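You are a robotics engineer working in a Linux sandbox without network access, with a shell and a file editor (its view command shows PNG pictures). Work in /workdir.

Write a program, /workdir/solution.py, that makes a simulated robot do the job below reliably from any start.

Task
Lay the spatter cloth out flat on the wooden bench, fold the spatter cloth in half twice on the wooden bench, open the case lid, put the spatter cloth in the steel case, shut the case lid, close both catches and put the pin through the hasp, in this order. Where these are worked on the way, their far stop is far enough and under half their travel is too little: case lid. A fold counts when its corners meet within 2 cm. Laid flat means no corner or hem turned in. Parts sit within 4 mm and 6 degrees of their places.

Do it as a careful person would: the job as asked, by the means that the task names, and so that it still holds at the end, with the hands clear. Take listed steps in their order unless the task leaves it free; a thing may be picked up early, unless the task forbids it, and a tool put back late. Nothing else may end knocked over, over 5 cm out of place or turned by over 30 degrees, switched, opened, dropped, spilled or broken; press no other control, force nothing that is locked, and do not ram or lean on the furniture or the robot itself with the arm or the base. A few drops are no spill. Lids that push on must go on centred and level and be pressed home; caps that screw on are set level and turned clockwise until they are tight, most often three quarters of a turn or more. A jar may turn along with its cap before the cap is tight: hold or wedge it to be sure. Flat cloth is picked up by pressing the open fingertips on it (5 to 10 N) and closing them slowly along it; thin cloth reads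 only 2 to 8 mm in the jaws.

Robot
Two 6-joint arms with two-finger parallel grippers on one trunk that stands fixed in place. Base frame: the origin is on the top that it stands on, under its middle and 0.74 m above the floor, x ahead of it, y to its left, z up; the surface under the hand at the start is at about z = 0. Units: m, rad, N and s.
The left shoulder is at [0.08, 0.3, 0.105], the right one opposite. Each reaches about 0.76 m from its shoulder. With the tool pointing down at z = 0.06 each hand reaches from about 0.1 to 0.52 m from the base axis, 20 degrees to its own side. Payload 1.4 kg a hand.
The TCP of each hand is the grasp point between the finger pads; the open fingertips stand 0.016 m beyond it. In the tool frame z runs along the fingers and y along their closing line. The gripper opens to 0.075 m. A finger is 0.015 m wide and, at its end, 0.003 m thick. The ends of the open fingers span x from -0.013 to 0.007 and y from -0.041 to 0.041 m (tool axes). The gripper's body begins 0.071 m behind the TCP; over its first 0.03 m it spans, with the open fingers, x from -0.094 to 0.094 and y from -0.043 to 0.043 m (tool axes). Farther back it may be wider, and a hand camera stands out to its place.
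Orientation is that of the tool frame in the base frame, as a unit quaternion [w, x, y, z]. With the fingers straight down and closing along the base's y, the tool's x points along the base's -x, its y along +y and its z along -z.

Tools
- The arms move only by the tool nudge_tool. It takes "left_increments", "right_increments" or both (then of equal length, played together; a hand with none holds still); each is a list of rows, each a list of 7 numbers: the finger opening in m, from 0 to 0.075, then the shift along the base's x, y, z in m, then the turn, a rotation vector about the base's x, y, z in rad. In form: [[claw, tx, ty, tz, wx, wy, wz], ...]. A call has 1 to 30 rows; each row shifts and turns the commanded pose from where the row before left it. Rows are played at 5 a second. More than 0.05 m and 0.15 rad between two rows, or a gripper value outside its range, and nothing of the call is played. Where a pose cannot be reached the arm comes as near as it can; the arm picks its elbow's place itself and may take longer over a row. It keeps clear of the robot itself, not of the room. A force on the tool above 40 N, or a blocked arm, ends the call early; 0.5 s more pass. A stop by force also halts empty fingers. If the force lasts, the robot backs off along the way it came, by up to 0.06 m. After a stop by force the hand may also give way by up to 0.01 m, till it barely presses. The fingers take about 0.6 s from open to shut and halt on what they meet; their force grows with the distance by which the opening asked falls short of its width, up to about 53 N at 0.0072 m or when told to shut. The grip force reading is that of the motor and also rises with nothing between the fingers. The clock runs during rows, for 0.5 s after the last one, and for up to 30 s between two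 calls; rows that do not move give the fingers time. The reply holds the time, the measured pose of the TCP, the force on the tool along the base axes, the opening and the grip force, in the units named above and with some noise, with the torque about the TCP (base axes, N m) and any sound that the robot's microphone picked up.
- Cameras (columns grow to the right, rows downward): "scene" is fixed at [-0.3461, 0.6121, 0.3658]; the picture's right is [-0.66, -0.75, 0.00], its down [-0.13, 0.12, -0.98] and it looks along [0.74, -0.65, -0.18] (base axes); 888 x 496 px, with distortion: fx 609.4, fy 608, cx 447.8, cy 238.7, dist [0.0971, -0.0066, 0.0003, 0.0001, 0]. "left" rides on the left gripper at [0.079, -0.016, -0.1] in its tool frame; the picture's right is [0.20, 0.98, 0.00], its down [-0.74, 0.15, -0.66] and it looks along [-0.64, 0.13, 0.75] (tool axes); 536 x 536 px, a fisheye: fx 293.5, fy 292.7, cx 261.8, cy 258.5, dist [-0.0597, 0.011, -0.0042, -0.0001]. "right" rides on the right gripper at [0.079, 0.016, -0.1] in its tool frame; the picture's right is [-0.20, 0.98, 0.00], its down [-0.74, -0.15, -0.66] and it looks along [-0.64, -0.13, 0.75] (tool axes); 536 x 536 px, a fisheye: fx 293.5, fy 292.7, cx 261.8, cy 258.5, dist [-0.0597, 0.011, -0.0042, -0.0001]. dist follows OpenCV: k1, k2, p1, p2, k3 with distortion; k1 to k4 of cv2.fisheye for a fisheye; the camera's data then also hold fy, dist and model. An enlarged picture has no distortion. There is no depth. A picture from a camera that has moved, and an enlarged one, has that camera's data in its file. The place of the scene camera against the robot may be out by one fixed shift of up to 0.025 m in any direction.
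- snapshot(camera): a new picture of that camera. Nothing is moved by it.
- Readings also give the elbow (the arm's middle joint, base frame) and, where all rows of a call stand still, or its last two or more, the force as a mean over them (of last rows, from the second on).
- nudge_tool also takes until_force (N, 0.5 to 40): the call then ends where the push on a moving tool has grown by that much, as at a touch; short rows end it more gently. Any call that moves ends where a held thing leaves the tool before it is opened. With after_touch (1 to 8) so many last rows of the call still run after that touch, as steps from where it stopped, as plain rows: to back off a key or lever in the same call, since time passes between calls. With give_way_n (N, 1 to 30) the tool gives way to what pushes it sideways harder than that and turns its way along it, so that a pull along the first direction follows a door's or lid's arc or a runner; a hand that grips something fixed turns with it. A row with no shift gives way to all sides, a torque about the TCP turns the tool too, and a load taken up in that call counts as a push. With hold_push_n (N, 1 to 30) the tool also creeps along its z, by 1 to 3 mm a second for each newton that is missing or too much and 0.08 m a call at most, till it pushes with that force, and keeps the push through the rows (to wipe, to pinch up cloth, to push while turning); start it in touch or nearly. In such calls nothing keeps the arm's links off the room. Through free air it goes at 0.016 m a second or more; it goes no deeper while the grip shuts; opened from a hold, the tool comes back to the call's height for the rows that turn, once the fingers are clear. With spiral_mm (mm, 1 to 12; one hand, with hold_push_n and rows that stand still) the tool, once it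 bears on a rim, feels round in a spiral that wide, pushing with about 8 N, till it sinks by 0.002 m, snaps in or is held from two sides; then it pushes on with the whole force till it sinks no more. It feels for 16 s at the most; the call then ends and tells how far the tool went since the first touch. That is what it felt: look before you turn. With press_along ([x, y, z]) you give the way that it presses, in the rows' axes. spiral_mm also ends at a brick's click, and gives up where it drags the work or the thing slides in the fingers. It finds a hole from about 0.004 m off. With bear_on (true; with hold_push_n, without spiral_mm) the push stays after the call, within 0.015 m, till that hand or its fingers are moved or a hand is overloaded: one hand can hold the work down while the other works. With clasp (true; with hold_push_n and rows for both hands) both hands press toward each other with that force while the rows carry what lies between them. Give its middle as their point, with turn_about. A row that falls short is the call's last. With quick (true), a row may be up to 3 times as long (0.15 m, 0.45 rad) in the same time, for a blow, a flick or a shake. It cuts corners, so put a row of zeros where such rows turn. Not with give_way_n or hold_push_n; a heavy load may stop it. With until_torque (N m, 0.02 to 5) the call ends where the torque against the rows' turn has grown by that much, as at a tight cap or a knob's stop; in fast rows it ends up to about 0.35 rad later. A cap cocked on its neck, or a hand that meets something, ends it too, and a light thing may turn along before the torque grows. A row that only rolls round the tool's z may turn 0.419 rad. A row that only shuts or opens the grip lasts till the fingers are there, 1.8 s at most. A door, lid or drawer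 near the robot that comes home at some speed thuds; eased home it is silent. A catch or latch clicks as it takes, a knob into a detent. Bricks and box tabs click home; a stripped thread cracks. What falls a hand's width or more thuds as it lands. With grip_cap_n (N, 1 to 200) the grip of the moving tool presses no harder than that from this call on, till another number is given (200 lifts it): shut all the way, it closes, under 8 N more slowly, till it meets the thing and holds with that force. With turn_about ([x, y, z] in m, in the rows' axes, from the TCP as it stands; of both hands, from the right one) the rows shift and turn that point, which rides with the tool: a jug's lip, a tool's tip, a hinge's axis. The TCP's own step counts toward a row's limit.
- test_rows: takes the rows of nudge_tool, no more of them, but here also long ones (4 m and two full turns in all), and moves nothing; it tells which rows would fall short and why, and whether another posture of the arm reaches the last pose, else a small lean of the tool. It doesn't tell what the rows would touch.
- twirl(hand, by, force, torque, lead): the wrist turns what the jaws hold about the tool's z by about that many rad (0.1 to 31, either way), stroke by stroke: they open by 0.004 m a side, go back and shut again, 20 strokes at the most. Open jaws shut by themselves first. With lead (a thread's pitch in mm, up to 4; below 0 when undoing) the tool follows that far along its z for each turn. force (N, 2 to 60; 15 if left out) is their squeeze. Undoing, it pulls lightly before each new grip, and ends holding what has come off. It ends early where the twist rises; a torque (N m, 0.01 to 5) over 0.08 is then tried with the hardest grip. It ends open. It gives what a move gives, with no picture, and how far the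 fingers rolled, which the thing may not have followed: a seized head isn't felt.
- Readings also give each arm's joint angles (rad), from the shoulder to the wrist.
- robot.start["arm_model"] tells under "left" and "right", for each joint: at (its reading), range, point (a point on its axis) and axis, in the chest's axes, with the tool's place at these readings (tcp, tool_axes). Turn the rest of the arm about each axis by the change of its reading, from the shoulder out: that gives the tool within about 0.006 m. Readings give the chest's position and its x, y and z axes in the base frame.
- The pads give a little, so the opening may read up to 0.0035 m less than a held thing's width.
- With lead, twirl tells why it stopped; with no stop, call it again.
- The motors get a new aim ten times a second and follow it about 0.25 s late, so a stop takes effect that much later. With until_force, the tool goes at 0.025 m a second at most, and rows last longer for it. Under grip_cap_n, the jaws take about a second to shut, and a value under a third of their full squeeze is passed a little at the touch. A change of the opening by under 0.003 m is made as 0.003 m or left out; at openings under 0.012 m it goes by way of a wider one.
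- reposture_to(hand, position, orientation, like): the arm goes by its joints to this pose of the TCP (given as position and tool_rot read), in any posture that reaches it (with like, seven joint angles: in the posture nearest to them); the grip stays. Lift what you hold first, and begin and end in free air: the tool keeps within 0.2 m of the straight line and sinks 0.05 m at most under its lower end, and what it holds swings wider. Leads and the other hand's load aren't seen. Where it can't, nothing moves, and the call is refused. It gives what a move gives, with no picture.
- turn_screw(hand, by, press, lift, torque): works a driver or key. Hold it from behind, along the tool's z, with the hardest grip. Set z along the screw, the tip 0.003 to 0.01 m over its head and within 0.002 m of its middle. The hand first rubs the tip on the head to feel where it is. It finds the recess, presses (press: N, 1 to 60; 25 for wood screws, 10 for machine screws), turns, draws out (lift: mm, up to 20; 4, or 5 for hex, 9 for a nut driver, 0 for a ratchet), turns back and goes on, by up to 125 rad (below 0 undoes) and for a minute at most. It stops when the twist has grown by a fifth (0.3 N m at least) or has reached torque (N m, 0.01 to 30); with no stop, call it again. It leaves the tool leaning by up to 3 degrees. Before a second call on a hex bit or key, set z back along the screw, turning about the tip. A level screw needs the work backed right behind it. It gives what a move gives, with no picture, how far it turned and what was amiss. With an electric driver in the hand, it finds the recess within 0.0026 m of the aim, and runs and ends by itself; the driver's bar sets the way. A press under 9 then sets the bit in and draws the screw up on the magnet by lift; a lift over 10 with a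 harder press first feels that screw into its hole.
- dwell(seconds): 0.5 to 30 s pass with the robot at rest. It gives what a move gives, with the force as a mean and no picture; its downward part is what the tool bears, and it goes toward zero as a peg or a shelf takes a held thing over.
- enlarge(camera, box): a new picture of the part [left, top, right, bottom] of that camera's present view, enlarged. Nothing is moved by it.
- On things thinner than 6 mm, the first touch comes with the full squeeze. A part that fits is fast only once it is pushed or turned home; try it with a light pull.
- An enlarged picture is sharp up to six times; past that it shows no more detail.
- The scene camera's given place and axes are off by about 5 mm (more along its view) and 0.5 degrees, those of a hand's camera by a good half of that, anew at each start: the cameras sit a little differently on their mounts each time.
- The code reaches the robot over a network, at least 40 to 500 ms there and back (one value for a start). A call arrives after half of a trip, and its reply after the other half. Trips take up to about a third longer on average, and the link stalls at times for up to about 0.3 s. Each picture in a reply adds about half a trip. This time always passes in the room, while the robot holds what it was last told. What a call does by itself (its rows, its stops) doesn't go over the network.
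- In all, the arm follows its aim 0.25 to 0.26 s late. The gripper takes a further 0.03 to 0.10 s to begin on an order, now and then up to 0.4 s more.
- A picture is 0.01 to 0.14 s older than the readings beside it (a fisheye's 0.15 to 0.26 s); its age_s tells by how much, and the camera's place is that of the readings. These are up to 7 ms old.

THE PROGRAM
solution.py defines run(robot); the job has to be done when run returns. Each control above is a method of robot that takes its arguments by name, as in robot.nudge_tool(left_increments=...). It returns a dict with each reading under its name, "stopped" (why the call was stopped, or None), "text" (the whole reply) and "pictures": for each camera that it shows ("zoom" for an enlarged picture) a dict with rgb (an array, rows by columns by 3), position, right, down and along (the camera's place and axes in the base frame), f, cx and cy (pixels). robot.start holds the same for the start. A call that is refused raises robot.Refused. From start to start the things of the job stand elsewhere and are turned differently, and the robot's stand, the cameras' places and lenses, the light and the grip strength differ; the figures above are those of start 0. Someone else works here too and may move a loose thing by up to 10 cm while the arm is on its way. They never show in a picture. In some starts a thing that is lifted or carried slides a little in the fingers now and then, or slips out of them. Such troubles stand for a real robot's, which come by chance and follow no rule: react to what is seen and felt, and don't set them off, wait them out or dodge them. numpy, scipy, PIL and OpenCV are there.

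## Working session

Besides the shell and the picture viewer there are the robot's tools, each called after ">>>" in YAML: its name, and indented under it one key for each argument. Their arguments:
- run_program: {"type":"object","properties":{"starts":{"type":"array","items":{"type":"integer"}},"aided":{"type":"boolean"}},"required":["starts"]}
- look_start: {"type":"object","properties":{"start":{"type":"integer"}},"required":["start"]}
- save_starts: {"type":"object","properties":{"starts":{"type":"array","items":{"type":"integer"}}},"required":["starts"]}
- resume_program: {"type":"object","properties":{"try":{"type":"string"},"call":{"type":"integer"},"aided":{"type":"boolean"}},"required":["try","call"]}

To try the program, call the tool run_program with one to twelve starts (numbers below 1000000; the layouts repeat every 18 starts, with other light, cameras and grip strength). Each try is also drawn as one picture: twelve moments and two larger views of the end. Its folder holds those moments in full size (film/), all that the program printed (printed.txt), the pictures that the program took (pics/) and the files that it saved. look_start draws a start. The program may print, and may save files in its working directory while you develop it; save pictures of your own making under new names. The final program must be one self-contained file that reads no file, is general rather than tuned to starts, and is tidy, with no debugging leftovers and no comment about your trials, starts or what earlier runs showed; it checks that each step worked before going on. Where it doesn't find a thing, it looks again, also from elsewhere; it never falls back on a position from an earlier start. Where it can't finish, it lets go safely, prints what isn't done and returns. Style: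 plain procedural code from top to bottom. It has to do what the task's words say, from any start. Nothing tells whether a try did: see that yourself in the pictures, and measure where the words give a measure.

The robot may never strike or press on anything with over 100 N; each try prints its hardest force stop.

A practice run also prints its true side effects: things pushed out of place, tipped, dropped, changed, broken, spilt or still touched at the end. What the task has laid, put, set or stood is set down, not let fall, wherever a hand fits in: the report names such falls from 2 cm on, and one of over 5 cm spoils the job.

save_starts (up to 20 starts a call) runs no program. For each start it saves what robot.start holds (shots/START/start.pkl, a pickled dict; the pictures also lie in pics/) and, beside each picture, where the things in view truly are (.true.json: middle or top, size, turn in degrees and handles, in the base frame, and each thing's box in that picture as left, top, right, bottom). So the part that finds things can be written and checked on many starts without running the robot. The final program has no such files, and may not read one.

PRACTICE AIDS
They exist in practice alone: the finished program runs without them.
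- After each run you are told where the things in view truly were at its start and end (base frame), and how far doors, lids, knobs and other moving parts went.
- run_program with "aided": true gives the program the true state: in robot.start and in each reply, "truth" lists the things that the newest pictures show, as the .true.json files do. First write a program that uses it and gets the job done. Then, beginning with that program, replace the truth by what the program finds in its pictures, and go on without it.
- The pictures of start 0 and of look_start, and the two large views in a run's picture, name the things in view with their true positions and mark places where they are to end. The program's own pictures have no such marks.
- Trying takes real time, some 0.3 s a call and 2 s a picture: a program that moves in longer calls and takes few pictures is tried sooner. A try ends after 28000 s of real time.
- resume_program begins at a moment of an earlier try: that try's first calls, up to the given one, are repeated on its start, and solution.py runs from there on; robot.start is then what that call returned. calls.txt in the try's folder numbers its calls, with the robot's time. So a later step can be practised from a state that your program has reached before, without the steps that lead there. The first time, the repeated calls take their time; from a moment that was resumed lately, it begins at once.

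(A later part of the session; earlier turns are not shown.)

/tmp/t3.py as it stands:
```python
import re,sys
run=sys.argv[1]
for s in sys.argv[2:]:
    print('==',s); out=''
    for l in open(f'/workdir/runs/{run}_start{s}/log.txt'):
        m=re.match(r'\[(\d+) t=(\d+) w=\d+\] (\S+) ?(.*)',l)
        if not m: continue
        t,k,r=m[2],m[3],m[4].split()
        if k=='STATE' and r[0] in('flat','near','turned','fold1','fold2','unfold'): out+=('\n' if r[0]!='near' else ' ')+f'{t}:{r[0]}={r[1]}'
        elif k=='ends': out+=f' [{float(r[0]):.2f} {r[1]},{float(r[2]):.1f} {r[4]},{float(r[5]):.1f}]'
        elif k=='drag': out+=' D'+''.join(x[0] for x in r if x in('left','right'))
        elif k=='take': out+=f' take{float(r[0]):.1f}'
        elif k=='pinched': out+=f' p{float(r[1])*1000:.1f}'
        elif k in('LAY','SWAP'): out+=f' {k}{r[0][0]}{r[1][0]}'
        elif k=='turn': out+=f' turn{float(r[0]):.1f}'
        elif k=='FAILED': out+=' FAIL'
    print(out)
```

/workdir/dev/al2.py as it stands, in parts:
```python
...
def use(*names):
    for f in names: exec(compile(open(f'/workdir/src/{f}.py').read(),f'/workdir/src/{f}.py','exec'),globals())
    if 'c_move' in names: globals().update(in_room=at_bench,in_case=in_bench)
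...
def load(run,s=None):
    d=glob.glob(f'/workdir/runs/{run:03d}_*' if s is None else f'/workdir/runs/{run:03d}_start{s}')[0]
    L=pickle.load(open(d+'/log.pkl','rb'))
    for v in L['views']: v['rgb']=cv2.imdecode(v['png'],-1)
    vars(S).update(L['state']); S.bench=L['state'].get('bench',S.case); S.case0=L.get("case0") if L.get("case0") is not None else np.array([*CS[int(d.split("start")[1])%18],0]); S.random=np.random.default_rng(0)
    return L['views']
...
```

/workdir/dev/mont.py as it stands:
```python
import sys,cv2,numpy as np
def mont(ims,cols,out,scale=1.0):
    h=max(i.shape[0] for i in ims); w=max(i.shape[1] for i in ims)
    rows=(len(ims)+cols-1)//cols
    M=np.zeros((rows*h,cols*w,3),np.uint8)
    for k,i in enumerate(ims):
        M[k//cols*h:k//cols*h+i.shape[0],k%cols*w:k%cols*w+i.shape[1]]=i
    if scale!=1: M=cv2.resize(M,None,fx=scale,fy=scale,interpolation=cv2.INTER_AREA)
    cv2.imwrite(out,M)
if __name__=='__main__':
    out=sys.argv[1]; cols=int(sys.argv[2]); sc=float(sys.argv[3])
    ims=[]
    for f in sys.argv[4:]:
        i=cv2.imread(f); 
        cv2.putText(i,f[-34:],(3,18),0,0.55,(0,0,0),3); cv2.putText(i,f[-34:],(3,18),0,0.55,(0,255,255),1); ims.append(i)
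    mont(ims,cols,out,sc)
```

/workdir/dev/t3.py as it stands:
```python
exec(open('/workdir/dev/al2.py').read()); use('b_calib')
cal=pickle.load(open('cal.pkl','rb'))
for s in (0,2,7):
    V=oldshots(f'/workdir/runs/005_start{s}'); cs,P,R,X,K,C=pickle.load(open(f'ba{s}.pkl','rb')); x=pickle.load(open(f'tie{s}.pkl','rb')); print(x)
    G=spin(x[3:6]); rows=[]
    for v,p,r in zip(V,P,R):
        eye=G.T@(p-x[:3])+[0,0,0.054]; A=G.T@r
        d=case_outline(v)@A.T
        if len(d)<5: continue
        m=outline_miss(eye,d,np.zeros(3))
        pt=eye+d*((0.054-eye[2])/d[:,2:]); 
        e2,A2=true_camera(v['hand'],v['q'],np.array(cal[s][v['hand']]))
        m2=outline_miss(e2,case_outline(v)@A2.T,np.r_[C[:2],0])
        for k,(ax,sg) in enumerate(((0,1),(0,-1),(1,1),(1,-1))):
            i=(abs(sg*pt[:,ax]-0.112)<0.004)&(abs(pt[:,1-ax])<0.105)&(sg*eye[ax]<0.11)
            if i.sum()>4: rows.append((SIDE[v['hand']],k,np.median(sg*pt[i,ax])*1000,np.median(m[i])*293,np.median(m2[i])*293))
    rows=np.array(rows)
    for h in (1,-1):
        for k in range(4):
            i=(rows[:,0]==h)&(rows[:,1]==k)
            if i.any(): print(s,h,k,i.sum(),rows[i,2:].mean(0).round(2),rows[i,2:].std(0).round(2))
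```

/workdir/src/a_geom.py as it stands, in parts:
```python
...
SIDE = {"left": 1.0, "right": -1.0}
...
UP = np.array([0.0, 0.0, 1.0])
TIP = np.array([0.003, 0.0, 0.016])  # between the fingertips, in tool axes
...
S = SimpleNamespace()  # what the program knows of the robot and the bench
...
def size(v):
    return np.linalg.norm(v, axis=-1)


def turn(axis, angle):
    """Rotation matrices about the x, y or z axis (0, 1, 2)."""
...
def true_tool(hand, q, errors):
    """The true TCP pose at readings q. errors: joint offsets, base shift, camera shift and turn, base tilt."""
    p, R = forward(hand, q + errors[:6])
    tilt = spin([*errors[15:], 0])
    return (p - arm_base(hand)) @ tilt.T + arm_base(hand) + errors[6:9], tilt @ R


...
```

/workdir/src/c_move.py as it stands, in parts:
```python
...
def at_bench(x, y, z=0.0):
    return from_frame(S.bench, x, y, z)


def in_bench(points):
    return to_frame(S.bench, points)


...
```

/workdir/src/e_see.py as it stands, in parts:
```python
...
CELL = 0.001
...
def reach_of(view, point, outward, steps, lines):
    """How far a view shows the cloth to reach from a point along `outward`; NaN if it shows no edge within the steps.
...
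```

View /workdir/dev/a.png

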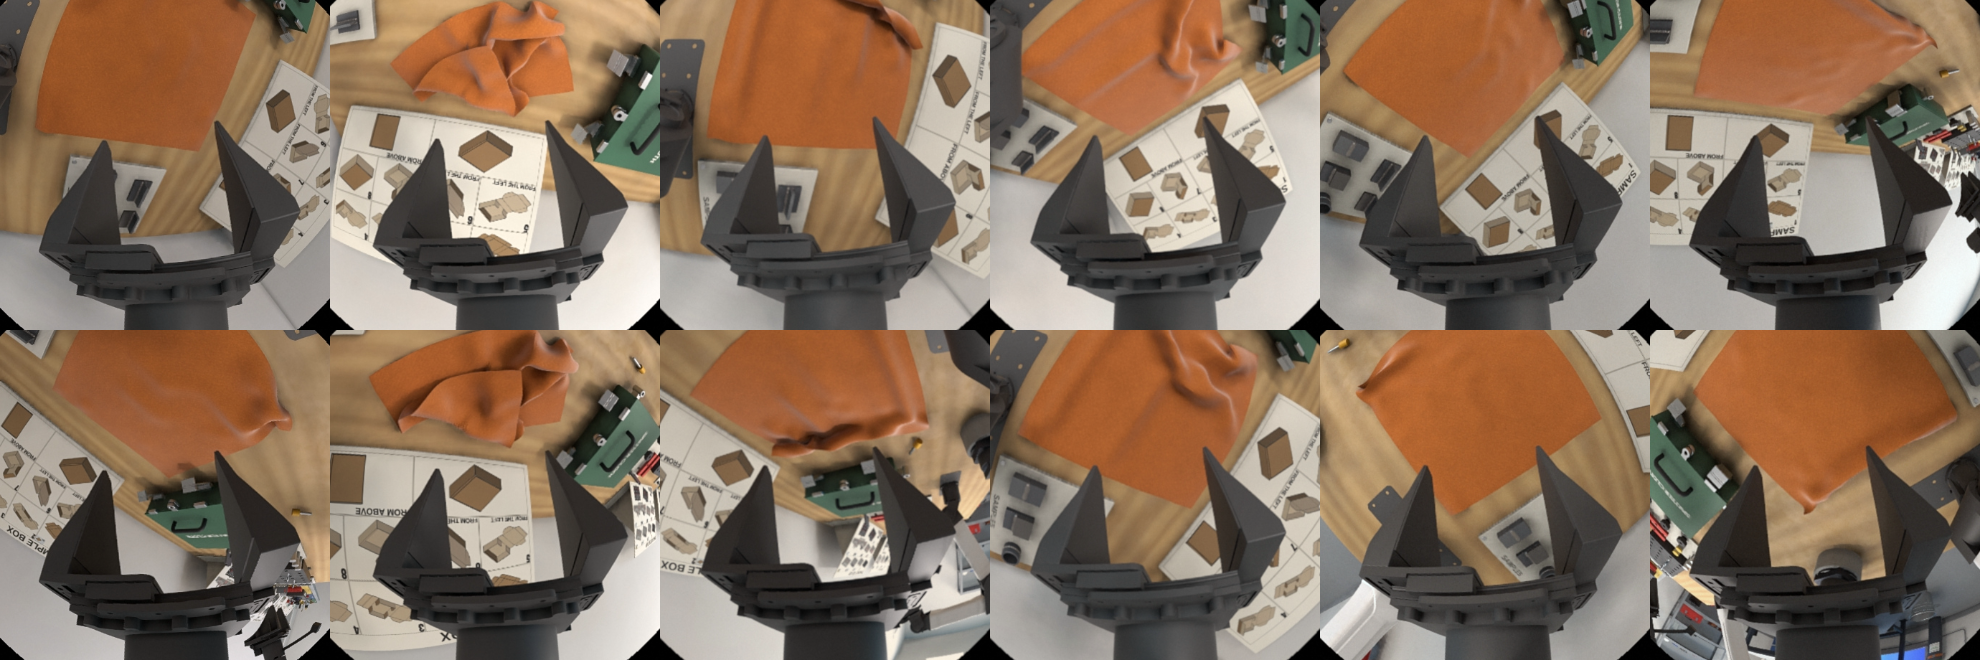

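```bash
cd /workdir; grep -E "^\[[0-9]+ t=(6[3-9][0-9]|700) " runs/045_start4/log.txt | grep -E "view|pinched|span|take " | cut -c1-190 | head -24; echo; grep -E "^\[[0-9]+ t=(7[5-9][0-9]|8[0-2][0-9]) " runs/045_start110/log.txt | grep -E "view|pinched|span|take " | cut -c1-190 | head -24;  echo; grep -E "^\[[0-9]+ t=(6[7-9][0-9]|7[01][0-9]) " runs/045_start116/log.txt | grep -E "view|pinch|span|take " | cut -c1-190 | head -24
```

```text
[366 t=631 w=1381]   view 56 right take_near_corners/survey/look_over [[-0.242,-0.21,0.002],[-0.233,-0.181,0.001],[-0.251,-0.473,0.004],[-0.222,-0.472,0.003]] 0.46 0.029
[368 t=634 w=1386]   view 57 right take_near_corners/survey/look_over [[-0.242,-0.21,0.002],[-0.233,-0.181,0.001],[-0.251,-0.473,0.004],[-0.222,-0.472,0.003]] 0.46 0.029
[368 t=634 w=1387] take 0.03791 1 0.009496 -0.05324
[371 t=644 w=1404]   view 58 left lay_flat/take_near_corners/take_corners [[-0.242,-0.21,0.002],[-0.233,-0.181,0.001],[-0.251,-0.473,0.004],[-0.222,-0.472,0.003]] 0.46 0.029
[372 t=644 w=1406]   view 59 right lay_flat/take_near_corners/take_corners [[-0.242,-0.21,0.002],[-0.233,-0.181,0.001],[-0.251,-0.473,0.004],[-0.222,-0.472,0.003]] 0.46 0.029
[379 t=651 w=1436]   view 60 left take_near_corners/take_corners/pinch [[-0.247,-0.207,0.003],[-0.228,-0.178,0.001],[-0.251,-0.473,0.002],[-0.23,-0.469,0.007]] 0.46 0.028
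[380 t=651 w=1439]   view 61 right take_near_corners/take_corners/pinch [[-0.247,-0.207,0.003],[-0.228,-0.178,0.001],[-0.251,-0.473,0.002],[-0.23,-0.469,0.007]] 0.46 0.028
[384 t=661 w=1487]   view 62 left take_near_corners/take_corners/pinch [[-0.223,-0.206,0.005],[-0.239,-0.179,0.001],[-0.232,-0.472,0.034],[-0.23,-0.461,0.03]] 0.44 0.038
[384 t=661 w=1487] pinched left 0.0023
[385 t=661 w=1490]   view 63 right take_near_corners/take_corners/pinch [[-0.223,-0.207,0.005],[-0.239,-0.179,0.001],[-0.232,-0.472,0.034],[-0.23,-0.461,0.03]] 0.44 0.038
[385 t=661 w=1490] pinched right 0.0029
[387 t=668 w=1518] span 0.2503 pull 1.517
[388 t=669 w=1523] span 0.257 pull 1.676
[389 t=670 w=1528] span 0.2625 pull 1.463
[390 t=672 w=1533] span 0.2701 pull 1.627
[391 t=672 w=1535]   view 64 None lay_flat/lay_sheet/hang [[0.039,-0.21,0.275],[-0.054,-0.304,0.103],[0.022,-0.48,0.318],[0.024,-0.469,0.317]] 0.26 0.319
[401 t=691 w=1601]   view 65 right lay_flat/survey/look_over [[-0.27,-0.202,0.001],[-0.225,-0.292,0.001],[-0.27,-0.473,0.001],[-0.266,-0.471,0.004]] 0.42 0.036
[403 t=695 w=1608]   view 66 right lay_flat/survey/look_over [[-0.27,-0.202,0.001],[-0.225,-0.292,0.001],[-0.27,-0.473,0.001],[-0.266,-0.471,0.004]] 0.42 0.036
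[405 t=697 w=1613]   view 67 right lay_flat/survey/look_over [[-0.27,-0.202,0.001],[-0.225,-0.292,0.001],[-0.27,-0.473,0.001],[-0.266,-0.471,0.004]] 0.42 0.036
[407 t=700 w=1619]   view 68 right lay_flat/survey/look_over [[-0.27,-0.202,0.001],[-0.225,-0.292,0.001],[-0.27,-0.473,0.001],[-0.266,-0.471,0.004]] 0.42 0.036

[471 t=751 w=1644]   view 75 right lay_flat/survey/look_over [[-0.04,-0.187,0.018],[-0.051,-0.157,0.001],[-0.079,-0.459,0.001],[-0.015,-0.474,0.004]] 0.55 0.021
[473 t=756 w=1655]   view 76 right lay_flat/survey/look_over [[-0.04,-0.187,0.018],[-0.051,-0.157,0.001],[-0.079,-0.459,0.001],[-0.015,-0.474,0.004]] 0.55 0.021
[473 t=756 w=1656] take 0.8568 1 0.0105 0.004229
[476 t=767 w=1671]   view 77 left lay_flat/take_near_corners/take_corners [[-0.04,-0.187,0.018],[-0.051,-0.157,0.001],[-0.079,-0.459,0.001],[-0.015,-0.474,0.004]] 0.55 0.021
[477 t=767 w=1673]   view 78 right lay_flat/take_near_corners/take_corners [[-0.04,-0.187,0.018],[-0.051,-0.157,0.001],[-0.079,-0.459,0.001],[-0.015,-0.474,0.004]] 0.55 0.021
[484 t=774 w=1688]   view 79 left take_near_corners/take_corners/pinch [[-0.04,-0.186,0.018],[-0.051,-0.157,0.001],[-0.078,-0.459,0.001],[-0.015,-0.474,0.004]] 0.55 0.021
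[485 t=774 w=1691]   view 80 right take_near_corners/take_corners/pinch [[-0.04,-0.186,0.018],[-0.051,-0.157,0.001],[-0.078,-0.459,0.001],[-0.015,-0.474,0.004]] 0.55 0.021
[489 t=783 w=1731]   view 81 left take_near_corners/take_corners/pinch [[-0.033,-0.201,0.034],[-0.039,-0.171,0.022],[-0.056,-0.452,0.015],[-0.039,-0.468,0.004]] 0.44 0.04
[489 t=783 w=1731] pinched left 0.0021
[490 t=783 w=1733]   view 82 right take_near_corners/take_corners/pinch [[-0.033,-0.201,0.034],[-0.039,-0.171,0.022],[-0.056,-0.452,0.015],[-0.039,-0.468,0.004]] 0.44 0.04
[490 t=783 w=1733] pinched right 0.0021
[492 t=789 w=1760] span 0.2576 pull 2.219
[493 t=790 w=1764] span 0.2615 pull 2.069
[494 t=791 w=1768] span 0.2635 pull 2.107
[495 t=792 w=1771] span 0.2648 pull 3.211
[496 t=792 w=1773]   view 83 None lay_flat/lay_sheet/hang [[0.089,-0.219,0.305],[0.1,-0.189,0.294],[0.102,-0.463,0.282],[0.157,-0.357,0.067]] 0.17 0.305
[505 t=811 w=1823]   view 84 right lay_flat/survey/look_over [[-0.17,-0.225,0.004],[-0.21,-0.184,0.006],[-0.199,-0.478,0.001],[0.07,-0.371,0.016]] 0.66 0.032
[507 t=815 w=1829]   view 85 right lay_flat/survey/look_over [[-0.17,-0.225,0.004],[-0.21,-0.184,0.006],[-0.199,-0.478,0.001],[0.07,-0.371,0.016]] 0.66 0.032
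[509 t=817 w=1833]   view 86 right lay_flat/survey/look_over [[-0.17,-0.225,0.004],[-0.21,-0.184,0.006],[-0.199,-0.478,0.001],[0.07,-0.371,0.016]] 0.66 0.032
[511 t=820 w=1839]   view 87 right lay_flat/survey/look_over [[-0.17,-0.225,0.004],[-0.21,-0.184,0.006],[-0.199,-0.478,0.001],[0.07,-0.371,0.016]] 0.66 0.032

[402 t=670 w=1518]   view 67 right take_near_corners/survey/look_over [[-0.084,-0.158,0.001],[-0.121,-0.177,0.001],[-0.126,-0.473,0.001],[-0.098,-0.456,0.003]] 0.51 0.028
[402 t=670 w=1519] take 0.1532 1 -0.2108 0.08912
[405 t=679 w=1533]   view 68 left lay_flat/take_near_corners/take_corners [[-0.084,-0.158,0.001],[-0.121,-0.177,0.001],[-0.126,-0.473,0.001],[-0.098,-0.456,0.003]] 0.51 0.028
[406 t=679 w=1536]   view 69 right lay_flat/take_near_corners/take_corners [[-0.084,-0.158,0.001],[-0.121,-0.177,0.001],[-0.126,-0.473,0.001],[-0.098,-0.456,0.003]] 0.51 0.028
[407 t=681 w=1538]     take_corners/pinch/bear_down l 3 tip [-0.1147,-0.2032,0.0152] F [0.5,0.1,0.1] M [0.01,-0.02,0.01] w 0.05 0.2  stops so far: 1
[407 t=681 w=1538]     take_corners/pinch/bear_down r 3 tip [-0.1158,-0.4548,0.0092] F [0.7,0.3,0.7] M [0.0,0.03,-0.01] w 0.05 0  stops so far: 1
[408 t=681 w=1541]     take_corners/pinch/bear_down/settle l 1 tip [-0.1164,-0.1965,0.0042] F [0.7,-2.9,0.3] M [0.01,0.0,0.03] w 0.05 0  stops so far: 1
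[409 t=682 w=1544]     take_corners/pinch/bear_down/settle l 1 tip [-0.1177,-0.1939,0.0046] F [0.6,0.9,-1.0] M [-0.02,-0.01,0.01] w 0.05 0.1  stops so far: 1
[410 t=683 w=1546]     take_corners/pinch/bear_down/settle l 1 tip [-0.1167,-0.1969,0.0082] F [0.1,0.4,0.5] M [-0.01,-0.05,0.02] w 0.05 0.1  stops so far: 1
[411 t=684 w=1549]     take_corners/pinch/bear_down/shift l 2 tip [-0.116,-0.202,0.0037] F [-0.3,0.4,0.0] M [0.0,-0.01,-0.01] w 0.05 0.1  stops so far: 1
[411 t=684 w=1549]     take_corners/pinch/bear_down/shift r 2 tip [-0.116,-0.4547,0.0034] F [-1.4,0.0,9.7] M [-0.01,-0.3,0.02] w 0.0498 0  stops so far: 1
[412 t=686 w=1554]     take_near_corners/take_corners/pinch/bear_down l 5 tip [-0.1157,-0.2016,0.0013] F [-0.1,-1.6,8.5] M [-0.02,-0.15,-0.01] w 0.05 0.2  stops so far: 1
[412 t=686 w=1554]     take_near_corners/take_corners/pinch/bear_down r 5 tip [-0.1161,-0.4546,0.0034] F [-1.7,-0.1,8.2] M [-0.01,-0.2,-0.01] w 0.05 0.1  stops so far: 1
[413 t=686 w=1555]   view 70 left take_near_corners/take_corners/pinch [[-0.084,-0.158,0.001],[-0.121,-0.177,0.001],[-0.126,-0.473,0.001],[-0.101,-0.455,0.001]] 0.51 0.028
[414 t=686 w=1557]   view 71 right take_near_corners/take_corners/pinch [[-0.084,-0.158,0.001],[-0.121,-0.177,0.001],[-0.126,-0.473,0.001],[-0.101,-0.455,0.001]] 0.51 0.028
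[415 t=695 w=1597]     lay_flat/take_near_corners/take_corners/pinch l 13 tip [-0.1105,-0.2038,0.0013] F [1.0,-1.1,7.2] M [0.03,0.0,0.01] w 0.0019 58  stops so far: 1
[415 t=695 w=1597]     lay_flat/take_near_corners/take_corners/pinch r 13 tip [-0.1049,-0.4556,0.0027] F [-0.6,-0.3,7.8] M [0.02,-0.01,-0.01] w 0 44.3  stops so far: 1
[416 t=696 w=1602]     take_corners/pinch/ease/shift l 1 tip [-0.1163,-0.1987,0.0109] F [0.0,2.0,-0.3] M [0.01,-0.03,0.02] w 0.0017 58  stops so far: 1
[416 t=696 w=1602]     take_corners/pinch/ease/shift r 1 tip [-0.1203,-0.4547,0.0181] F [-0.9,1.1,-0.8] M [0.01,-0.07,0.02] w 0 44.5  stops so far: 1
[417 t=697 w=1605]     take_corners/pinch/ease/settle l 1 tip [-0.112,-0.2043,0.0173] F [-0.3,2.9,-0.1] M [-0.01,-0.02,0.05] w 0.0017 58  stops so far: 1
[417 t=697 w=1605]     take_corners/pinch/ease/settle r 1 tip [-0.1061,-0.4558,0.0157] F [-1.0,-0.1,-0.2] M [-0.01,0.04,0.0] w 0 44.7  stops so far: 1
[418 t=697 w=1607]   view 72 left take_near_corners/take_corners/pinch [[-0.099,-0.17,0.038],[-0.105,-0.189,0.016],[-0.132,-0.467,0.001],[-0.115,-0.45,0.003]] 0.47 0.038
[418 t=697 w=1607] pinched left 0.0017
[419 t=697 w=1608]   view 73 right take_near_corners/take_corners/pinch [[-0.099,-0.17,0.038],[-0.105,-0.189,0.016],[-0.132,-0.467,0.001],[-0.115,-0.45,0.003]] 0.47 0.038
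```

```bash
cd /workdir; ls runs | sed 's/_start.*//' | uniq -c | tail -12 | tr '\n' ' '; echo; for r in 041 042 043 044 045; do python3 /tmp/t3.py $r $(ls -d runs/${r}_start* | sed 's/.*start//') 2>/dev/null | tr '\n' ' ' | sed 's/== /\n/g' | python3 -c "
import sys,re
for l in sys.stdin:
    if not l.strip(): continue
    s=l.split()[0]; ev=re.findall(r'(LAY..|SWAP..|D[lr]+|turn(?=-?\d)|\d+:flat=[\d.]+|fold1)',l); o=''
    for e in ev:
        if e=='fold1': break
        o+= 'd' if e[0]=='D' else 't' if e=='turn' else ' '+e+' ' if e[0] in 'LS' else '('+e.replace(':flat','')+')'
    print('$r',s,o[:170])
"; done
```

```text
      1 034       1 035       1 036       1 037       1 038       1 039       1 040       1 041      12 042      12 043      12 044      12 045 
041 10 
042 109 (27=0.29)tdd LAYTT (300=0.99)
042 111 (24=0.29)tddd LAYTF (314=0.55)t(348=0.49)t(377=0.49)d LAYTT (512=0.99)(569=0.58) LAYTT 
042 115 (19=0.28)ttd LAYTT (225=0.99)(289=0.55) LAYTT (364=1)(420=0.54) LAYTT (488=0.99)
042 116 (23=0.3)tdd LAYTT (257=0.99)
042 117 (65=0.27)td LAYTT (215=0.72)d LAYTT (343=0.67)t(372=0.56)t(409=0.52)d LAYTT (538=0.98)d LAYTT 
042 120 (23=0.31)td LAYTT (181=0.95)dddddd LAYTT (538=1)(597=0.56)
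042 121 (60=0.24)ttd LAYTT (245=0.81)dddd SWAPTF (558=0.48)dd(648=0.49)d
042 14 (107=0.27)tdd LAYTF (330=0.94)ddddd SWAPTF (685=0.52)
042 16 (104=0.28)td LAYTT (274=1)(342=0.62) LAYTT (422=1)
042 17 (27=0.27)tddd LAYFF (477=0.59)d LAYTT (609=0.99)
042 5 (120=0.27)tdddd LAYTF (536=0.9)dddd
042 6 (100=0.29)td LAYTT (291=1)(355=0.56) LAYTT (432=1)(492=0.56) LAYTT (563=1)
043 0 (28=0.3)td LAYTT (215=1)(282=0.61) LAYTT (363=1)
043 10 (22=0.27)td LAYTT (197=0.98)(250=0.58) LAYTT (326=0.99)
043 108 (26=0.3)td LAYTT (200=0.99)
043 109 (27=0.29)tdd LAYTF (280=0.96)d SWAPFF (378=0.98)
043 115 (19=0.28)ttd LAYTT (232=0.98)
043 116 (22=0.3)tdd LAYTT (244=0.99)
043 120 (23=0.31)tdd LAYTT (259=0.89)ddd LAYTT (504=0.99)(567=0.58) LAYTT (632=1)
043 121 (60=0.24)ttddd LAYTF (382=0.7)t(417=0.58)d LAYTT (562=0.96)d SWAPFF (631=0.98)
043 16 (24=0.28)tddd LAYTF (337=0.31)ddddd LAYTT (628=0.97)(684=0.56) LAYTT (766=0.98)
043 4 (21=0.29)td LAYTT (201=0.99)
043 6 (20=0.29)td LAYTT (196=1)
043 7 (25=0.28)td LAYTT (197=0.98)(249=0.59) LAYTT (323=0.99)
044 0 (28=0.3)td LAYTF (218=0.99)(283=0.59) LAYTT (367=1)(428=0.55) LAYTT (502=1)
044 10 (23=0.27)td LAYTT (196=0.99)
044 108 (26=0.3)td LAYTT (218=0.99)
044 109 (27=0.29)td LAYTT (213=0.99)(274=0.93)d LAYTT (411=0.97)(478=0.61) LAYTT (568=0.98)
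044 110 (62=0.28)td LAYTT (230=0.97)d SWAPFF (308=0.98)
044 111 (24=0.29)tddd LAYTT (310=0.8)t(342=0.69)dd LAYTF (542=0.99)(605=0.55)
044 112 (28=0.29)tdd LAYTF (301=0.76)dddd SWAPTF 
044 115 (19=0.28)ttd LAYTT (210=0.99)(260=0.57) LAYTT (324=1)(396=0.55) LAYTT (459=1)
044 116 (23=0.3)tdd LAYTT (264=0.99)
044 4 (23=0.29)tttd LAYTT (250=0.98)(319=0.6) LAYTT (390=0.99)
044 6 (20=0.29)td LAYTT (189=1)(255=0.61) LAYTT (333=1)
044 7 (30=0.28)td LAYTT (205=1)(266=0.63) LAYTT (337=0.99)(404=0.6) LAYTT (479=1)
045 0 (25=0.3)td LAYTT (211=0.99)
045 10 (22=0.27)td LAYTT (196=0.99)
045 108 (26=0.3)td LAYTT (214=0.99)
045 109 (27=0.29)td LAYTT (213=0.99)
045 110 (57=0.28)tddd(220=0.38)t(245=0.37)t(271=0.39)t(291=0.41)d LAYTT (420=0.93)ddddd SWAPTF (756=0.55) LAYTT (820=0.66)dd
045 115 (19=0.28)td LAYTT (189=0.98)
045 116 (23=0.3)tdd LAYTF (256=0.83)d LAYTT (367=0.87)ddd SWAPTT (598=0.44)ddd LAYTT 
045 121 (59=0.24)ttdd LAYTF (311=0.96)dd SWAPFF (458=1)(518=0.92) LAYTT (585=0.95)ddd LAYTT (807=1)
045 16 (24=0.28)td LAYTT (194=1)
045 4 (20=0.29)tddd LAYTF (313=0.96)ddd SWAPTF (568=0.46)d LAYTF (700=0.42)dd LAYTT (880=1)
045 6 (20=0.29)td LAYTT (200=1)(263=0.55)d LAYTT (413=1)(479=0.59)dd LAYTF (683=1)
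045 7 (25=0.28)ttd LAYTT (223=0.97)
```

```bash
cd /workdir; cat dev/f3.py; cat dev/al2.py | head -40; sed -n 160,178p src/e_see.py; sed -n 112,200p src/c_move.py
```

```text
import sys,re
exec(open('/workdir/dev/al2.py').read()); use('b_calib','c_move','d_hold','e_see')
from scipy.stats import theilslopes
cs=lambda v:at_bench(*(np.array(v['truth']['spatter cloth']['own_corners'])-S.case0).T)
def tp(v): p,R=true_tool(v['hand'],v['q'],v['errors']); return p+R@TIP,R
rows=[]
for run in map(int,sys.argv[1:]):
  for d in sorted(glob.glob(f'/workdir/runs/{run:03d}_*')):
    s=int(d.split('start')[1]); V=load(run,s); L=open(d+'/log.txt').read().split('\n')
    wid={int(re.search(r'view (\d+)',L[k-1])[1]):float(l.split()[-1]) for k,l in enumerate(L) if '] pinched' in l}
    for i,v in enumerate(V):
        if v['where'][-2:]==['raise_middle','pinch'] and v['hand']=='left' and V[i-1]['where'][-1]!='pinch' and i+6<len(V) and 'halves_match' in V[i+4]['where']:
            way=V[i-1]['way']; res=None
            if V[i+6].get('tag')=='hang':
                J=[k for k in range(i,min(i+16,len(V))) if V[k].get('tag')=='fold1']
                if J: res=cs(V[J[0]])
            out=f'{run}/{s:<3d}'
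            for k,h in enumerate(SIDE):
                u=V[i+k]; t,R=tp(u); n=SIDE[h]*np.cross(way,UP); C=cs(u); ids=np.argsort(-SIDE[h]*in_bench(C)[:,1])[:2]; ids=ids[np.argsort(C[ids,0])]
                ins=reach_of(u,t,-n,np.arange(-.01,.06,CELL),np.arange(-.09,.091,.005)[:,None]*way)
                b,a=(reach_of(u,t,sg*way,np.arange(.03,.21,CELL),np.arange(-.01,.1,.005)[:,None]*n) for sg in(-1,1))
                te=V[i+4+k]; t3,_=tp(te); C3=cs(te)[ids]; t2,_=tp(V[i+2+k]); C2=cs(V[i+2+k])[ids]
                out+=f' | {h[0]} in {1000*ins:2.0f} off {500*(b-a):4.1f} z {1000*t[2]:4.1f} ln {R[:,2]@n:4.1f} x{R[:,0]@n:2.0f} w {1000*wid[i+2+k]:.1f} g {303-1000*size(C2[0]-C2[1]):3.0f} miss {1000*(C3.sum(0)-2*t3)@way:3.0f} sum {1000*size(C3[0]-C3[1]):.0f}'
                out+=' => %2.0f'%(1000*size(res[ids[0]]-res[ids[1]])) if res is not None else '      '
            print(out)
import sys,glob,json,os,pickle,time
sys.path.insert(0,'/workdir/dev')
from mont import mont
def use(*names):
    for f in names: exec(compile(open(f'/workdir/src/{f}.py').read(),f'/workdir/src/{f}.py','exec'),globals())
    if 'c_move' in names: globals().update(in_room=at_bench,in_case=in_bench)
def note(*a): pass
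use('a_geom')
np.set_printoptions(suppress=True,precision=4,linewidth=170)
def oldshots(d):
    out=[]; last=None
    for e in pickle.load(open(d+'/log.pkl','rb')):
        if 'left_position' in e: last=e
        if 'rgb' in e and e['cam'] in SIDE:
            c=dict(e['pictures'][e['cam']]); c.update(rgb=e['rgb'],hand=e['cam'],q=read_joints(last,e['cam']),grip=last[e['cam']+'_grip_width'],tag=e['tag'],truth=e.get('truth')); out.append(c)
    return out
def startpkl(s): return pickle.load(open(f'/workdir/shots/{s}/start.pkl','rb'))
CS=[(.37,.095),(.32,.095),(.32,.095),(.37,.045),(.42,.095),(.32,.095),(.42,.095),(.42,.045),(.32,.145),(.37,.095),(.42,.095),(.32,.095),(.42,.045),(.37,.145),(.32,.095),(.32,.095),(.32,.145),(.32,.195)]
def load(run,s=None):
    d=glob.glob(f'/workdir/runs/{run:03d}_*' if s is None else f'/workdir/runs/{run:03d}_start{s}')[0]
    L=pickle.load(open(d+'/log.pkl','rb'))
    for v in L['views']: v['rgb']=cv2.imdecode(v['png'],-1)
    vars(S).update(L['state']); S.bench=L['state'].get('bench',S.case); S.case0=L.get("case0") if L.get("case0") is not None else np.array([*CS[int(d.split("start")[1])%18],0]); S.random=np.random.default_rng(0)
    return L['views']
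def bgr(v,label=''):
    im=v['rgb'][...,::-1].copy()
    if label: cv2.putText(im,str(label),(3,20),0,0.6,(0,0,0),4); cv2.putText(im,str(label),(3,20),0,0.6,(0,255,255),1)
    return im
def dots(im,v,P,col=(255,0,255),r=2):
    for u in project(v,np.reshape(P,(-1,3))):
        if np.isfinite(u).all() and abs(u).max()<5000: cv2.circle(im,tuple(u.round().astype(int)),r,col,-1)
    return im
def to_map(P):
    l=in_case(P); return np.stack([(l[...,1]-MAP_Y[0])/CELL,(l[...,0]-MAP_X[0])/CELL],-1)
def topview(v,mask=None,corners=(),label='',s=None,box=(-.26,.16,-.56,-.12)):
    im=sample(v,v['rgb'],map_points())[...,::-1].astype(np.uint8).copy()
    if mask is not None: cv2.drawContours(im,[outline(mask)],-1,(255,255,255),1)
    a=((np.array(box[:2])-MAP_X[0])/CELL).round().astype(int); b=((np.array(box[2:])-MAP_Y[0])/CELL).round().astype(int)
    im=im[a[0]:a[1],b[0]:b[1]][::-1,::-1].copy()
    px=lambda P:tuple((np.array([b[1]-1,a[1]-1])-to_map(P)).round().astype(int))
def edge_of(mask, outward):
    """Where an outline ends along `outward` from its middle."""
    rim = rim_of(mask) - middle_of(mask)
    ends = rim[abs(rim @ np.cross(UP, outward)) < 0.025] @ outward
    return middle_of(mask) + np.percentile(ends[ends > 0], 70) * outward


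def reach_of(view, point, outward, steps, lines):
    """How far a view shows the cloth to reach from a point along `outward`; NaN if it shows no edge within the steps.

    The edge is traced on parallel lines that start so far beside the point."""
    grid = point * [1, 1, 0] + CELL * UP + steps[:, None] * outward + lines[:, None]
    seen, cloth = sample(view, unhidden(view), grid) > 0.99, sample(view, orangeness(view), grid) > 0.5
    edge = (cloth & seen)[:, :-6] & np.all([(seen & ~cloth)[:, k:k - 6] for k in range(1, 6)], 0)
    found = edge.any(1)
    ends = steps[np.argmax(edge[found] * np.arange(edge.shape[1]), 1)] + CELL / 2
    return theilslopes(ends, lines[found] @ np.cross(UP, outward), method="joint")[1] if found.sum() > 5 else np.nan


    return readings_for(hand, tip - R @ TIP, R)


def width(hand):
    return S.reply[hand + "_grip_width"]


def angle_between(A, B):
    return np.arccos(np.clip(((A * B).sum((-1, -2)) - 1) / 2, -1, 1))


def hand_axes(yaw, lean=0.0):
    """Fingers down and closing across the heading `yaw`, their tips leaning forward along it."""
    return turn(2, yaw) @ turn(1, -np.asarray(lean)) @ DOWN


def play(rows, **options):
    """Send rows to the hands. Returns why they were stopped, if they were."""
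    for first in range(0, max(map(len, rows.values())), 30):
        part = {hand: np.array(r[first:first + 30], float) for hand, r in rows.items()}
        S.reply = S.robot.nudge_tool(**{hand + "_increments": r.tolist() for hand, r in part.items()}, **options)
        S.grip.update({hand: r[-1, 0] for hand, r in part.items()})
        if S.reply["stopped"]:
            return S.reply["stopped"]
    return None


def follow(paths, step=0.035, grip=None, **options):
    """Run the hands together along finely spaced paths of joint readings, at most `step` a row."""
    poses = {hand: forward(hand, path) for hand, path in paths.items()}
    if any(np.isnan(p).any() for p, _ in poses.values()):
        raise Failed("a place is out of reach")
    effort = np.max([np.maximum(size(np.diff(p, axis=0)) / step, angle_between(R[1:], R[:-1]) / 0.135)
                     for p, R in poses.values()], 0)
    effort = np.r_[0, np.cumsum(effort + 1e-6)]
    marks = np.linspace(0, effort[-1], int(effort[-1]) + 2)
    rows = {}
    for hand, path in paths.items():
        p, R = forward(hand, np.stack([np.interp(marks, effort, joint) for joint in np.transpose(path)], -1))
        turns = Rotation.from_matrix(R[1:] @ R[:-1].transpose(0, 2, 1)).as_rotvec()
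        rows[hand] = np.c_[np.full(len(turns), S.grip[hand] if grip is None else grip), np.diff(p, axis=0), turns]
    return play(rows, **options)


def through(waypoints, pieces=12):
    """A finely spaced path through joint waypoints."""
    return np.concatenate([np.linspace(a, b, pieces, axis=-2) for a, b in zip(waypoints, waypoints[1:])], -2)


def line(hand, tip, R=None):
    """The joint path on which the fingertips go straight to a place."""
    start, R0 = tip_pose(hand)
    share = np.linspace(0, 1, 25)[:, None]
    turning = np.zeros(3) if R is None else Rotation.from_matrix(R @ R0.T).as_rotvec()
    return joints_at(hand, start + share * (tip - start), spin(share * turning) @ R0)


def go(hand, tip, R=None, **options):
    return follow({hand: line(hand, tip, R)}, **options)


def shift(hands, by, step=0.03, **options):
    """Move the hands by a vector without turning them."""
    count = int(size(np.array(by, float)) / step) + 1
    return play({hand: [[S.grip[hand], *np.divide(by, count), 0, 0, 0]] * count for hand in hands}, **options)


def settle(aims, within=0.0012):
    """Take out what the soft joints leave between the fingertips and their aims."""
    for gain in (1, 0.8, 0.6, 0.5):
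        misses = {hand: aim - tip_pose(hand)[0] for hand, aim in aims.items()}
        rows = {hand: [[S.grip[hand], *miss * min(gain, 0.03 / size(miss)), 0, 0, 0]]
                for hand, miss in misses.items() if size(miss) > within}
        if not rows or play(rows):
            return


def fingers(hands, openings, **options):
    return play({hand: [[opening, 0, 0, 0, 0, 0, 0] for opening in openings] for hand in hands}, **options)


def travel(hand, goal, grip=None, floor=PILE):
    """Take the arm through free air to the joint readings `goal`, round what is in the way."""
    start = joints(hand)
    spread = np.linspace(0, 0.7, 240)[:, None] * [1, 1, 1, 1, 0.5, 0.3]
    vias = np.clip((start + goal) / 2 + spread * S.random.normal(size=spread.shape), JOINT_LOW + 0.06, JOINT_HIGH - 0.06)
    paths = through([start + 0 * vias, vias, goal + 0 * vias], 9)
    tight = np.maximum(0.03 - clearance(hand, paths, floor=floor), 0) + 0.3 * np.maximum(0.05 - joint_room(paths), 0)
    via = vias[np.argmin(size(vias - start) + size(vias - goal) + 1000 * (tight ** 2).sum(1) + 10 * tight.sum(1))]
```

```bash
cd /workdir; cat > dev/f4.py <<'E'
import sys,re
exec(open('/workdir/dev/al2.py').read()); use('b_calib','c_move','d_hold','e_see')
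from scipy.stats import theilslopes
cs=lambda v:at_bench(*(np.array(v['truth']['spatter cloth']['own_corners'])-S.case0).T)
def tp(v): p,R=true_tool(v['hand'],v['q'],v['errors']); return p+R@TIP,R
for run in map(int,sys.argv[1:]):
  for d in sorted(glob.glob(f'/workdir/runs/{run:03d}_*')):
    s=int(d.split('start')[1]); V=load(run,s); L=open(d+'/log.txt').read().split('\n')
    wid={int(re.search(r'view (\d+)',L[k-1])[1]):float(l.split()[-1]) for k,l in enumerate(L) if '] pinched' in l}
    for i,v in enumerate(V):
        if v['where'][-2:]==['raise_middle','pinch'] and v['hand']=='left' and V[i-1]['where'][-1]!='pinch' and i+6<len(V) and 'halves_match' in V[i+4]['where']:
            way=V[i-1]['way']; res=None
            if V[i+6].get('tag')=='hang':
                J=[k for k in range(i,min(i+16,len(V))) if V[k].get('tag')=='fold1']
                if J: res=cs(V[J[0]])
            out=f'{run}/{s:<3d}'
            for k,h in enumerate(SIDE):
                n=SIDE[h]*np.cross(way,UP); u=V[i+2+k]; t,R=tp(u); C=cs(u); ids=np.argsort(-SIDE[h]*in_bench(C)[:,1])[:2]; ids=ids[np.argsort(C[ids,0])]
                m=lambda u:[1000*reach_of(u,tp(u)[0]-.015*n,sg*way,np.arange(.03,.21,CELL),(np.arange(0,.09,.005)+.015)[:,None]*n) for sg in(-1,1)]
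                b,a=m(u); b3,a3=m(V[i+4+k]); b0,a0=m(V[i+k])
                out+=f' | {h[0]} w{1000*wid[i+2+k]:.1f} pre {a0-b0:3.0f} G {303-a-b:3.0f} d{a-b:3.0f} (g{303-1000*size(C[ids[0]]-C[ids[1]]):3.0f}) tent d{a3-b3:3.0f} s{a3+b3:3.0f}'
                out+=' =>%3.0f'%(1000*size(res[ids[0]]-res[ids[1]])) if res is not None else '      '
            print(out)
E
python3 dev/f4.py 43 44 45
```

```text
43/0   | l w2.2 pre  -0 G  38 d  2 (g 39) tent d  1 s178       | r w2.2 pre   2 G  41 d  1 (g 41) tent d  5 s190      
43/0   | l w2.6 pre   0 G  44 d  3 (g 40) tent d  2 s206 =>  7 | r w2.1 pre -18 G  59 d -2 (g 70) tent d -7 s196 => 59
43/10  | l w2.1 pre  -8 G  64 d -7 (g 71) tent d-20 s193       | r w2.4 pre  -6 G  46 d -6 (g 52) tent d  6 s199      
43/10  | l w2.5 pre   5 G  40 d  6 (g 37) tent d  2 s200 => 11 | r w1.8 pre  -9 G  49 d  6 (g 60) tent d -7 s195 => 47
43/108 | l w2.3 pre  -2 G  38 d  2 (g 40) tent d  3 s208 =>  6 | r w2.3 pre  -6 G  36 d -1 (g 43) tent d  0 s197 =>  5
43/109 | l w2.0 pre -12 G  38 d -0 (g 40) tent d -6 s206 =>  5 | r w2.3 pre  -9 G  41 d-13 (g 52) tent d -1 s200 =>  6
43/115 | l w2.3 pre -48 G  49 d -1 (g 44) tent d -2 s207 =>  5 | r w2.3 pre  -8 G  47 d -9 (g 56) tent d  1 s195 =>  7
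43/116 | l w2.1 pre  -3 G  39 d -1 (g 43) tent d  1 s186 =>  3 | r w2.3 pre   2 G  44 d -3 (g 48) tent d  3 s194 =>  8
43/120 | l w2.2 pre   1 G  37 d  1 (g 44) tent d  6 s177       | r w2.2 pre  -1 G  47 d  7 (g 54) tent d  0 s197      
43/120 | l w2.2 pre  -5 G  28 d  1 (g 38) tent d  4 s196 => 13 | r w2.2 pre  -4 G  67 d-22 (g 68) tent d-10 s182 => 14
43/121 | l w2.2 pre  -4 G  32 d -2 (g 45) tent d -3 s205 =>  4 | r w2.2 pre  -0 G  44 d -5 (g 51) tent d  1 s202 =>  5
43/16  | l w2.7 pre  -4 G  63 d-33 (g 78) tent d-16 s184       | r w2.5 pre   0 G  39 d -4 (g 48) tent d  2 s195      
43/16  | l w2.5 pre   2 G  34 d  0 (g 42) tent d -9 s182 =>  7 | r w2.7 pre   3 G  40 d -5 (g 45) tent d  1 s200 =>  4
43/4   | l w2.3 pre   2 G  44 d -1 (g 46) tent d  2 s195 =>  4 | r w2.5 pre  -8 G  40 d -4 (g 45) tent d -1 s192 =>  5
43/6   | l w2.3 pre   1 G  35 d -1 (g 39) tent d -0 s207 =>  5 | r w1.7 pre  -3 G  52 d  9 (g 55) tent d  1 s192 => 12
43/7   | l w2.0 pre -63 G  61 d-16 (g 60) tent d-11 s178       | r w2.3 pre  -2 G  37 d -1 (g 46) tent d -3 s188      
43/7   | l w2.3 pre -65 G  45 d  2 (g 44) tent d  7 s200 =>  6 | r w2.3 pre   1 G  44 d -7 (g 55) tent d  1 s192 =>  9
44/0   | l w2.2 pre   1 G  41 d  1 (g 38) tent d  9 s180       | r w2.1 pre  -8 G  44 d -0 (g 47) tent d -6 s199      
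44/0   | l w2.6 pre  -5 G  34 d  4 (g 37) tent d  5 s195       | r w2.7 pre  -3 G  54 d-18 (g 65) tent d-19 s175      
44/0   | l w1.9 pre  -5 G  41 d -1 (g 39) tent d  4 s204 =>  3 | r w2.2 pre   2 G  40 d -2 (g 46) tent d -2 s201 =>  5
44/10  | l w2.5 pre   1 G  42 d  1 (g 43) tent d  0 s199 =>  2 | r w2.5 pre  -9 G  45 d -9 (g 52) tent d  1 s196 =>  8
44/108 | l w2.0 pre  -5 G  38 d -1 (g 40) tent d -2 s202 =>  2 | r w2.0 pre  -5 G  41 d -6 (g 51) tent d  1 s201 =>  3
44/109 | l w1.7 pre -18 G  26 d-20 (g 25) tent d-16 s225       | r w2.3 pre  -6 G  39 d  2 (g 51) tent d -1 s194      
44/109 | l w2.3 pre   1 G  40 d -0 (g 41) tent d  3 s181       | r w2.6 pre  -7 G  41 d  3 (g 51) tent d  7 s177      
44/110 | l w2.1 pre -11 G  43 d -3 (g 42) tent d  0 s197 =>  7 | r w2.5 pre  -8 G  33 d  1 (g 43) tent d  1 s198 =>  7
44/111 | l w2.4 pre  -2 G  41 d-31 (g 51) tent d -0 s170       | r w2.4 pre  -5 G  50 d -2 (g 50) tent d  2 s186      
44/115 | l w2.3 pre  -9 G  47 d -5 (g 41) tent d  0 s197       | r w2.3 pre -12 G  59 d-33 (g 70) tent d-23 s194      
44/115 | l w2.5 pre  -3 G  46 d -1 (g 43) tent d -2 s173       | r w2.3 pre   1 G  51 d -9 (g 57) tent d  0 s187      
44/115 | l w2.3 pre -12 G  46 d -0 (g 42) tent d  0 s203 =>  2 | r w2.3 pre   5 G  50 d -4 (g 54) tent d  2 s189 =>  8
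44/116 | l w2.5 pre  -1 G  36 d  2 (g 43) tent d  1 s196 =>  5 | r w2.3 pre  -8 G  42 d-11 (g 51) tent d  1 s194 =>  9
44/4   | l w2.3 pre  -1 G  43 d  3 (g 42) tent d  4 s192       | r w2.1 pre -18 G 142 d-124 (g 46) tent d-23 s199      
44/4   | l w2.1 pre  -0 G  38 d  6 (g 39) tent d  5 s206 =>  5 | r w2.3 pre -13 G  40 d -2 (g 44) tent d -3 s187 =>  5
44/6   | l w2.6 pre   2 G  35 d  0 (g 37) tent d -0 s193       | r w2.6 pre  -3 G  40 d -0 (g 42) tent d 11 s186      
44/6   | l w2.6 pre   0 G  42 d  1 (g 44) tent d  5 s193 =>  7 | r w2.3 pre  -6 G  54 d  6 (g 55) tent d  6 s193 => 10
44/7   | l w1.6 pre -67 G  26 d-16 (g 20) tent d-12 s236       | r w2.0 pre  -5 G  66 d-28 (g 75) tent d-21 s187      
44/7   | l w2.0 pre -85 G  52 d-36 (g 49) tent d-35 s212       | r w2.3 pre   1 G  41 d  3 (g 47) tent d -5 s188      
44/7   | l w2.3 pre -53 G  45 d  3 (g 45) tent d  5 s182 =>  4 | r w2.3 pre   5 G  45 d -7 (g 49) tent d -0 s191 =>  5
45/0   | l w2.6 pre   2 G  40 d  4 (g 40) tent d  9 s186 =>  9 | r w2.4 pre -11 G  39 d -1 (g 52) tent d -5 s204 => 11
45/10  | l w2.2 pre  -3 G  40 d -2 (g 45) tent d  2 s208 =>  3 | r w2.4 pre  -5 G  40 d -0 (g 45) tent d  2 s190 =>  7
45/108 | l w2.3 pre  -2 G  39 d  3 (g 42) tent d  0 s207 =>  4 | r w2.3 pre  -5 G  35 d -1 (g 45) tent d  2 s194 =>  5
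45/109 | l w2.6 pre  -9 G  38 d -1 (g 42) tent d -4 s213 => 10 | r w2.6 pre  -2 G  44 d -0 (g 47) tent d -0 s185 =>  6
45/115 | l w2.3 pre -50 G  49 d -5 (g 48) tent d -6 s198 => 12 | r w2.1 pre  -3 G  47 d -7 (g 51) tent d -4 s197 => 22
45/121 | l w2.5 pre -11 G  36 d -4 (g 46) tent d -3 s208 =>  4 | r w2.2 pre  -3 G  38 d  2 (g 45) tent d  2 s193 =>  9
45/16  | l w2.2 pre  -3 G  35 d -1 (g 40) tent d -1 s210 =>  5 | r w2.3 pre -10 G  34 d -4 (g 46) tent d  3 s198 => 19
45/6   | l w2.3 pre   2 G  38 d  2 (g 42) tent d  2 s168       | r w1.7 pre -11 G  52 d -2 (g 60) tent d -7 s192      
45/6   | l w2.3 pre  -5 G  40 d  2 (g 43) tent d  5 s178       | r w2.0 pre  -7 G  46 d -6 (g 53) tent d  1 s190      
45/6   | l w2.0 pre  -3 G  32 d  0 (g 37) tent d  6 s206 => 11 | r w2.3 pre  -6 G  46 d -4 (g 55) tent d -2 s202 => 14
45/7   | l w2.3 pre -45 G  47 d -1 (g 46) tent d  4 s205 => 18 | r w1.6 pre -11 G  50 d -5 (g 59) tent d -3 s204 => 36
```

```bash
cd /workdir; grep -n -B1 -A48 "ridge1" runs/045_start7/log.txt | grep -E "ridge1| l [0-9]+ tip|carry left|hems left" | cut -c1-200 | head -40; grep -h ridge1 runs/04[45]_start*/log.txt | awk '{print $5}' | sort -n | tr '\n' ' '
```

```text
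193:[127 t=223 w=546] ridge1 0.4677 [-0.1712,0.905,-0.3894] [0.0724,-0.3826,-0.9211] [0.0124,-0.9987,0.05] [0.0006,-0.05,-0.9988] {'left': 0.0005, 'right': 0.0005}
195-[129 t=233 w=556]     raise_middle/hover/travel l 21 tip [-0.1265,-0.2054,0.0603] F [2.3,-1.2,-0.1] M [0.02,-0.01,-0.01] w 0.048 0.1 
197-[130 t=233 w=558] hems left [153.5,149.5] true [-151.0,-150.0,145.0,151.0] 0.048
202-[132 t=235 w=563]     raise_middle/pinch/bear_down l 3 tip [-0.1282,-0.2061,0.0063] F [1.9,-0.6,-0.3] M [0.06,0.0,-0.03] w 0.048 0.1 
204-[133 t=236 w=565]     raise_middle/pinch/bear_down/settle l 1 tip [-0.1281,-0.2063,0.0073] F [2.1,-3.2,-0.3] M [-0.02,0.02,-0.01] w 0.048 0 
206-[134 t=237 w=567]     raise_middle/pinch/bear_down/settle l 1 tip [-0.1275,-0.2051,0.0062] F [0.3,-0.3,-0.2] M [-0.01,-0.04,0.04] w 0.048 0 
207-[135 t=238 w=568]     raise_middle/pinch/bear_down/settle l 1 tip [-0.1277,-0.2049,0.0064] F [-0.4,0.7,-1.8] M [0.01,0.0,0.01] w 0.048 0 
208-[136 t=239 w=570]     raise_middle/pinch/bear_down/settle l 1 tip [-0.1277,-0.205,0.0087] F [-0.7,1.0,-0.8] M [0.0,0.01,0.05] w 0.048 0 
209-[137 t=240 w=573]     raise_middle/pinch/bear_down/shift l 2 tip [-0.1271,-0.2057,0.0021] F [0.0,-2.4,0.5] M [0.02,0.0,0.04] w 0.048 0 
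211-[138 t=242 w=578]     fold_first/raise_middle/pinch/bear_down l 5 tip [-0.1273,-0.2075,0.0003] F [0.6,-0.7,2.7] M [0.06,-0.05,-0.02] w 0.048 0.1 
215-[141 t=248 w=599]     fold_twice/fold_first/raise_middle/pinch l 13 tip [-0.1229,-0.2188,0.0006] F [0.5,-0.3,8.3] M [0.04,0.01,0.0] w 0.0023 58.2 
217-[142 t=249 w=604]     raise_middle/pinch/ease/shift l 1 tip [-0.1281,-0.2071,0.0032] F [-2.6,2.5,-0.5] M [-0.03,-0.03,-0.01] w 0.0023 57.8 
219-[143 t=250 w=607]     raise_middle/pinch/ease/settle l 1 tip [-0.1237,-0.2179,0.013] F [-2.6,5.3,-1.1] M [-0.06,-0.03,-0.01] w 0.0023 57.9 
225-[145 t=250 w=611] carry left room 0.44 clear 0.01804 jump 0.03247 z [0.06,-0.41,-0.91] y [0.98,0.18,-0.01]
227-[146 t=252 w=618]     raise_middle/draw/carry l 5 tip [-0.1273,-0.2072,0.055] F [-1.1,-0.6,-0.8] M [-0.03,-0.02,0.01] w 0.0023 58 
229-[147 t=253 w=621]     fold_first/raise_middle/draw/settle l 1 tip [-0.1282,-0.2063,0.0694] F [-1.2,-0.4,-1.6] M [-0.03,0.0,-0.01] w 0.0023 58.5 
232-[148 t=253 w=624] hems left [101.0,104.5] true [-98.0,-98.0,97.0,104.0] 0.0023
237-[149 t=253 w=627] carry left room 0.1529 clear 0.05447 jump 0.07274 z [0.16,-0.46,-0.87] y [0.98,0.18,0.09]
239-[150 t=256 w=635]     fold_twice/fold_first/carry l 7 tip [-0.1251,-0.2061,0.1603] F [1.2,-3.0,0.8] M [-0.03,0.04,-0.02] w 0.0023 58.1 
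241-[150 t=256 w=635] carry left room 0.143 clear 0.06844 jump 0.06931 z [0.41,-0.51,-0.76] y [0.91,0.17,0.38]
0.06041 0.06618 0.07142 0.07199 0.08058 0.08073 0.08075 0.08198 0.08323 0.08343 0.08346 0.08373 0.08384 0.08385 0.08397 0.08449 0.08462 0.08522 0.08568 0.08638 0.08646 0.0865 0.08762 0.09472 0.09601 0.1041 0.2117 0.2134 0.2458 0.4624 0.4677 0.6851 0.7414 0.9353 
```

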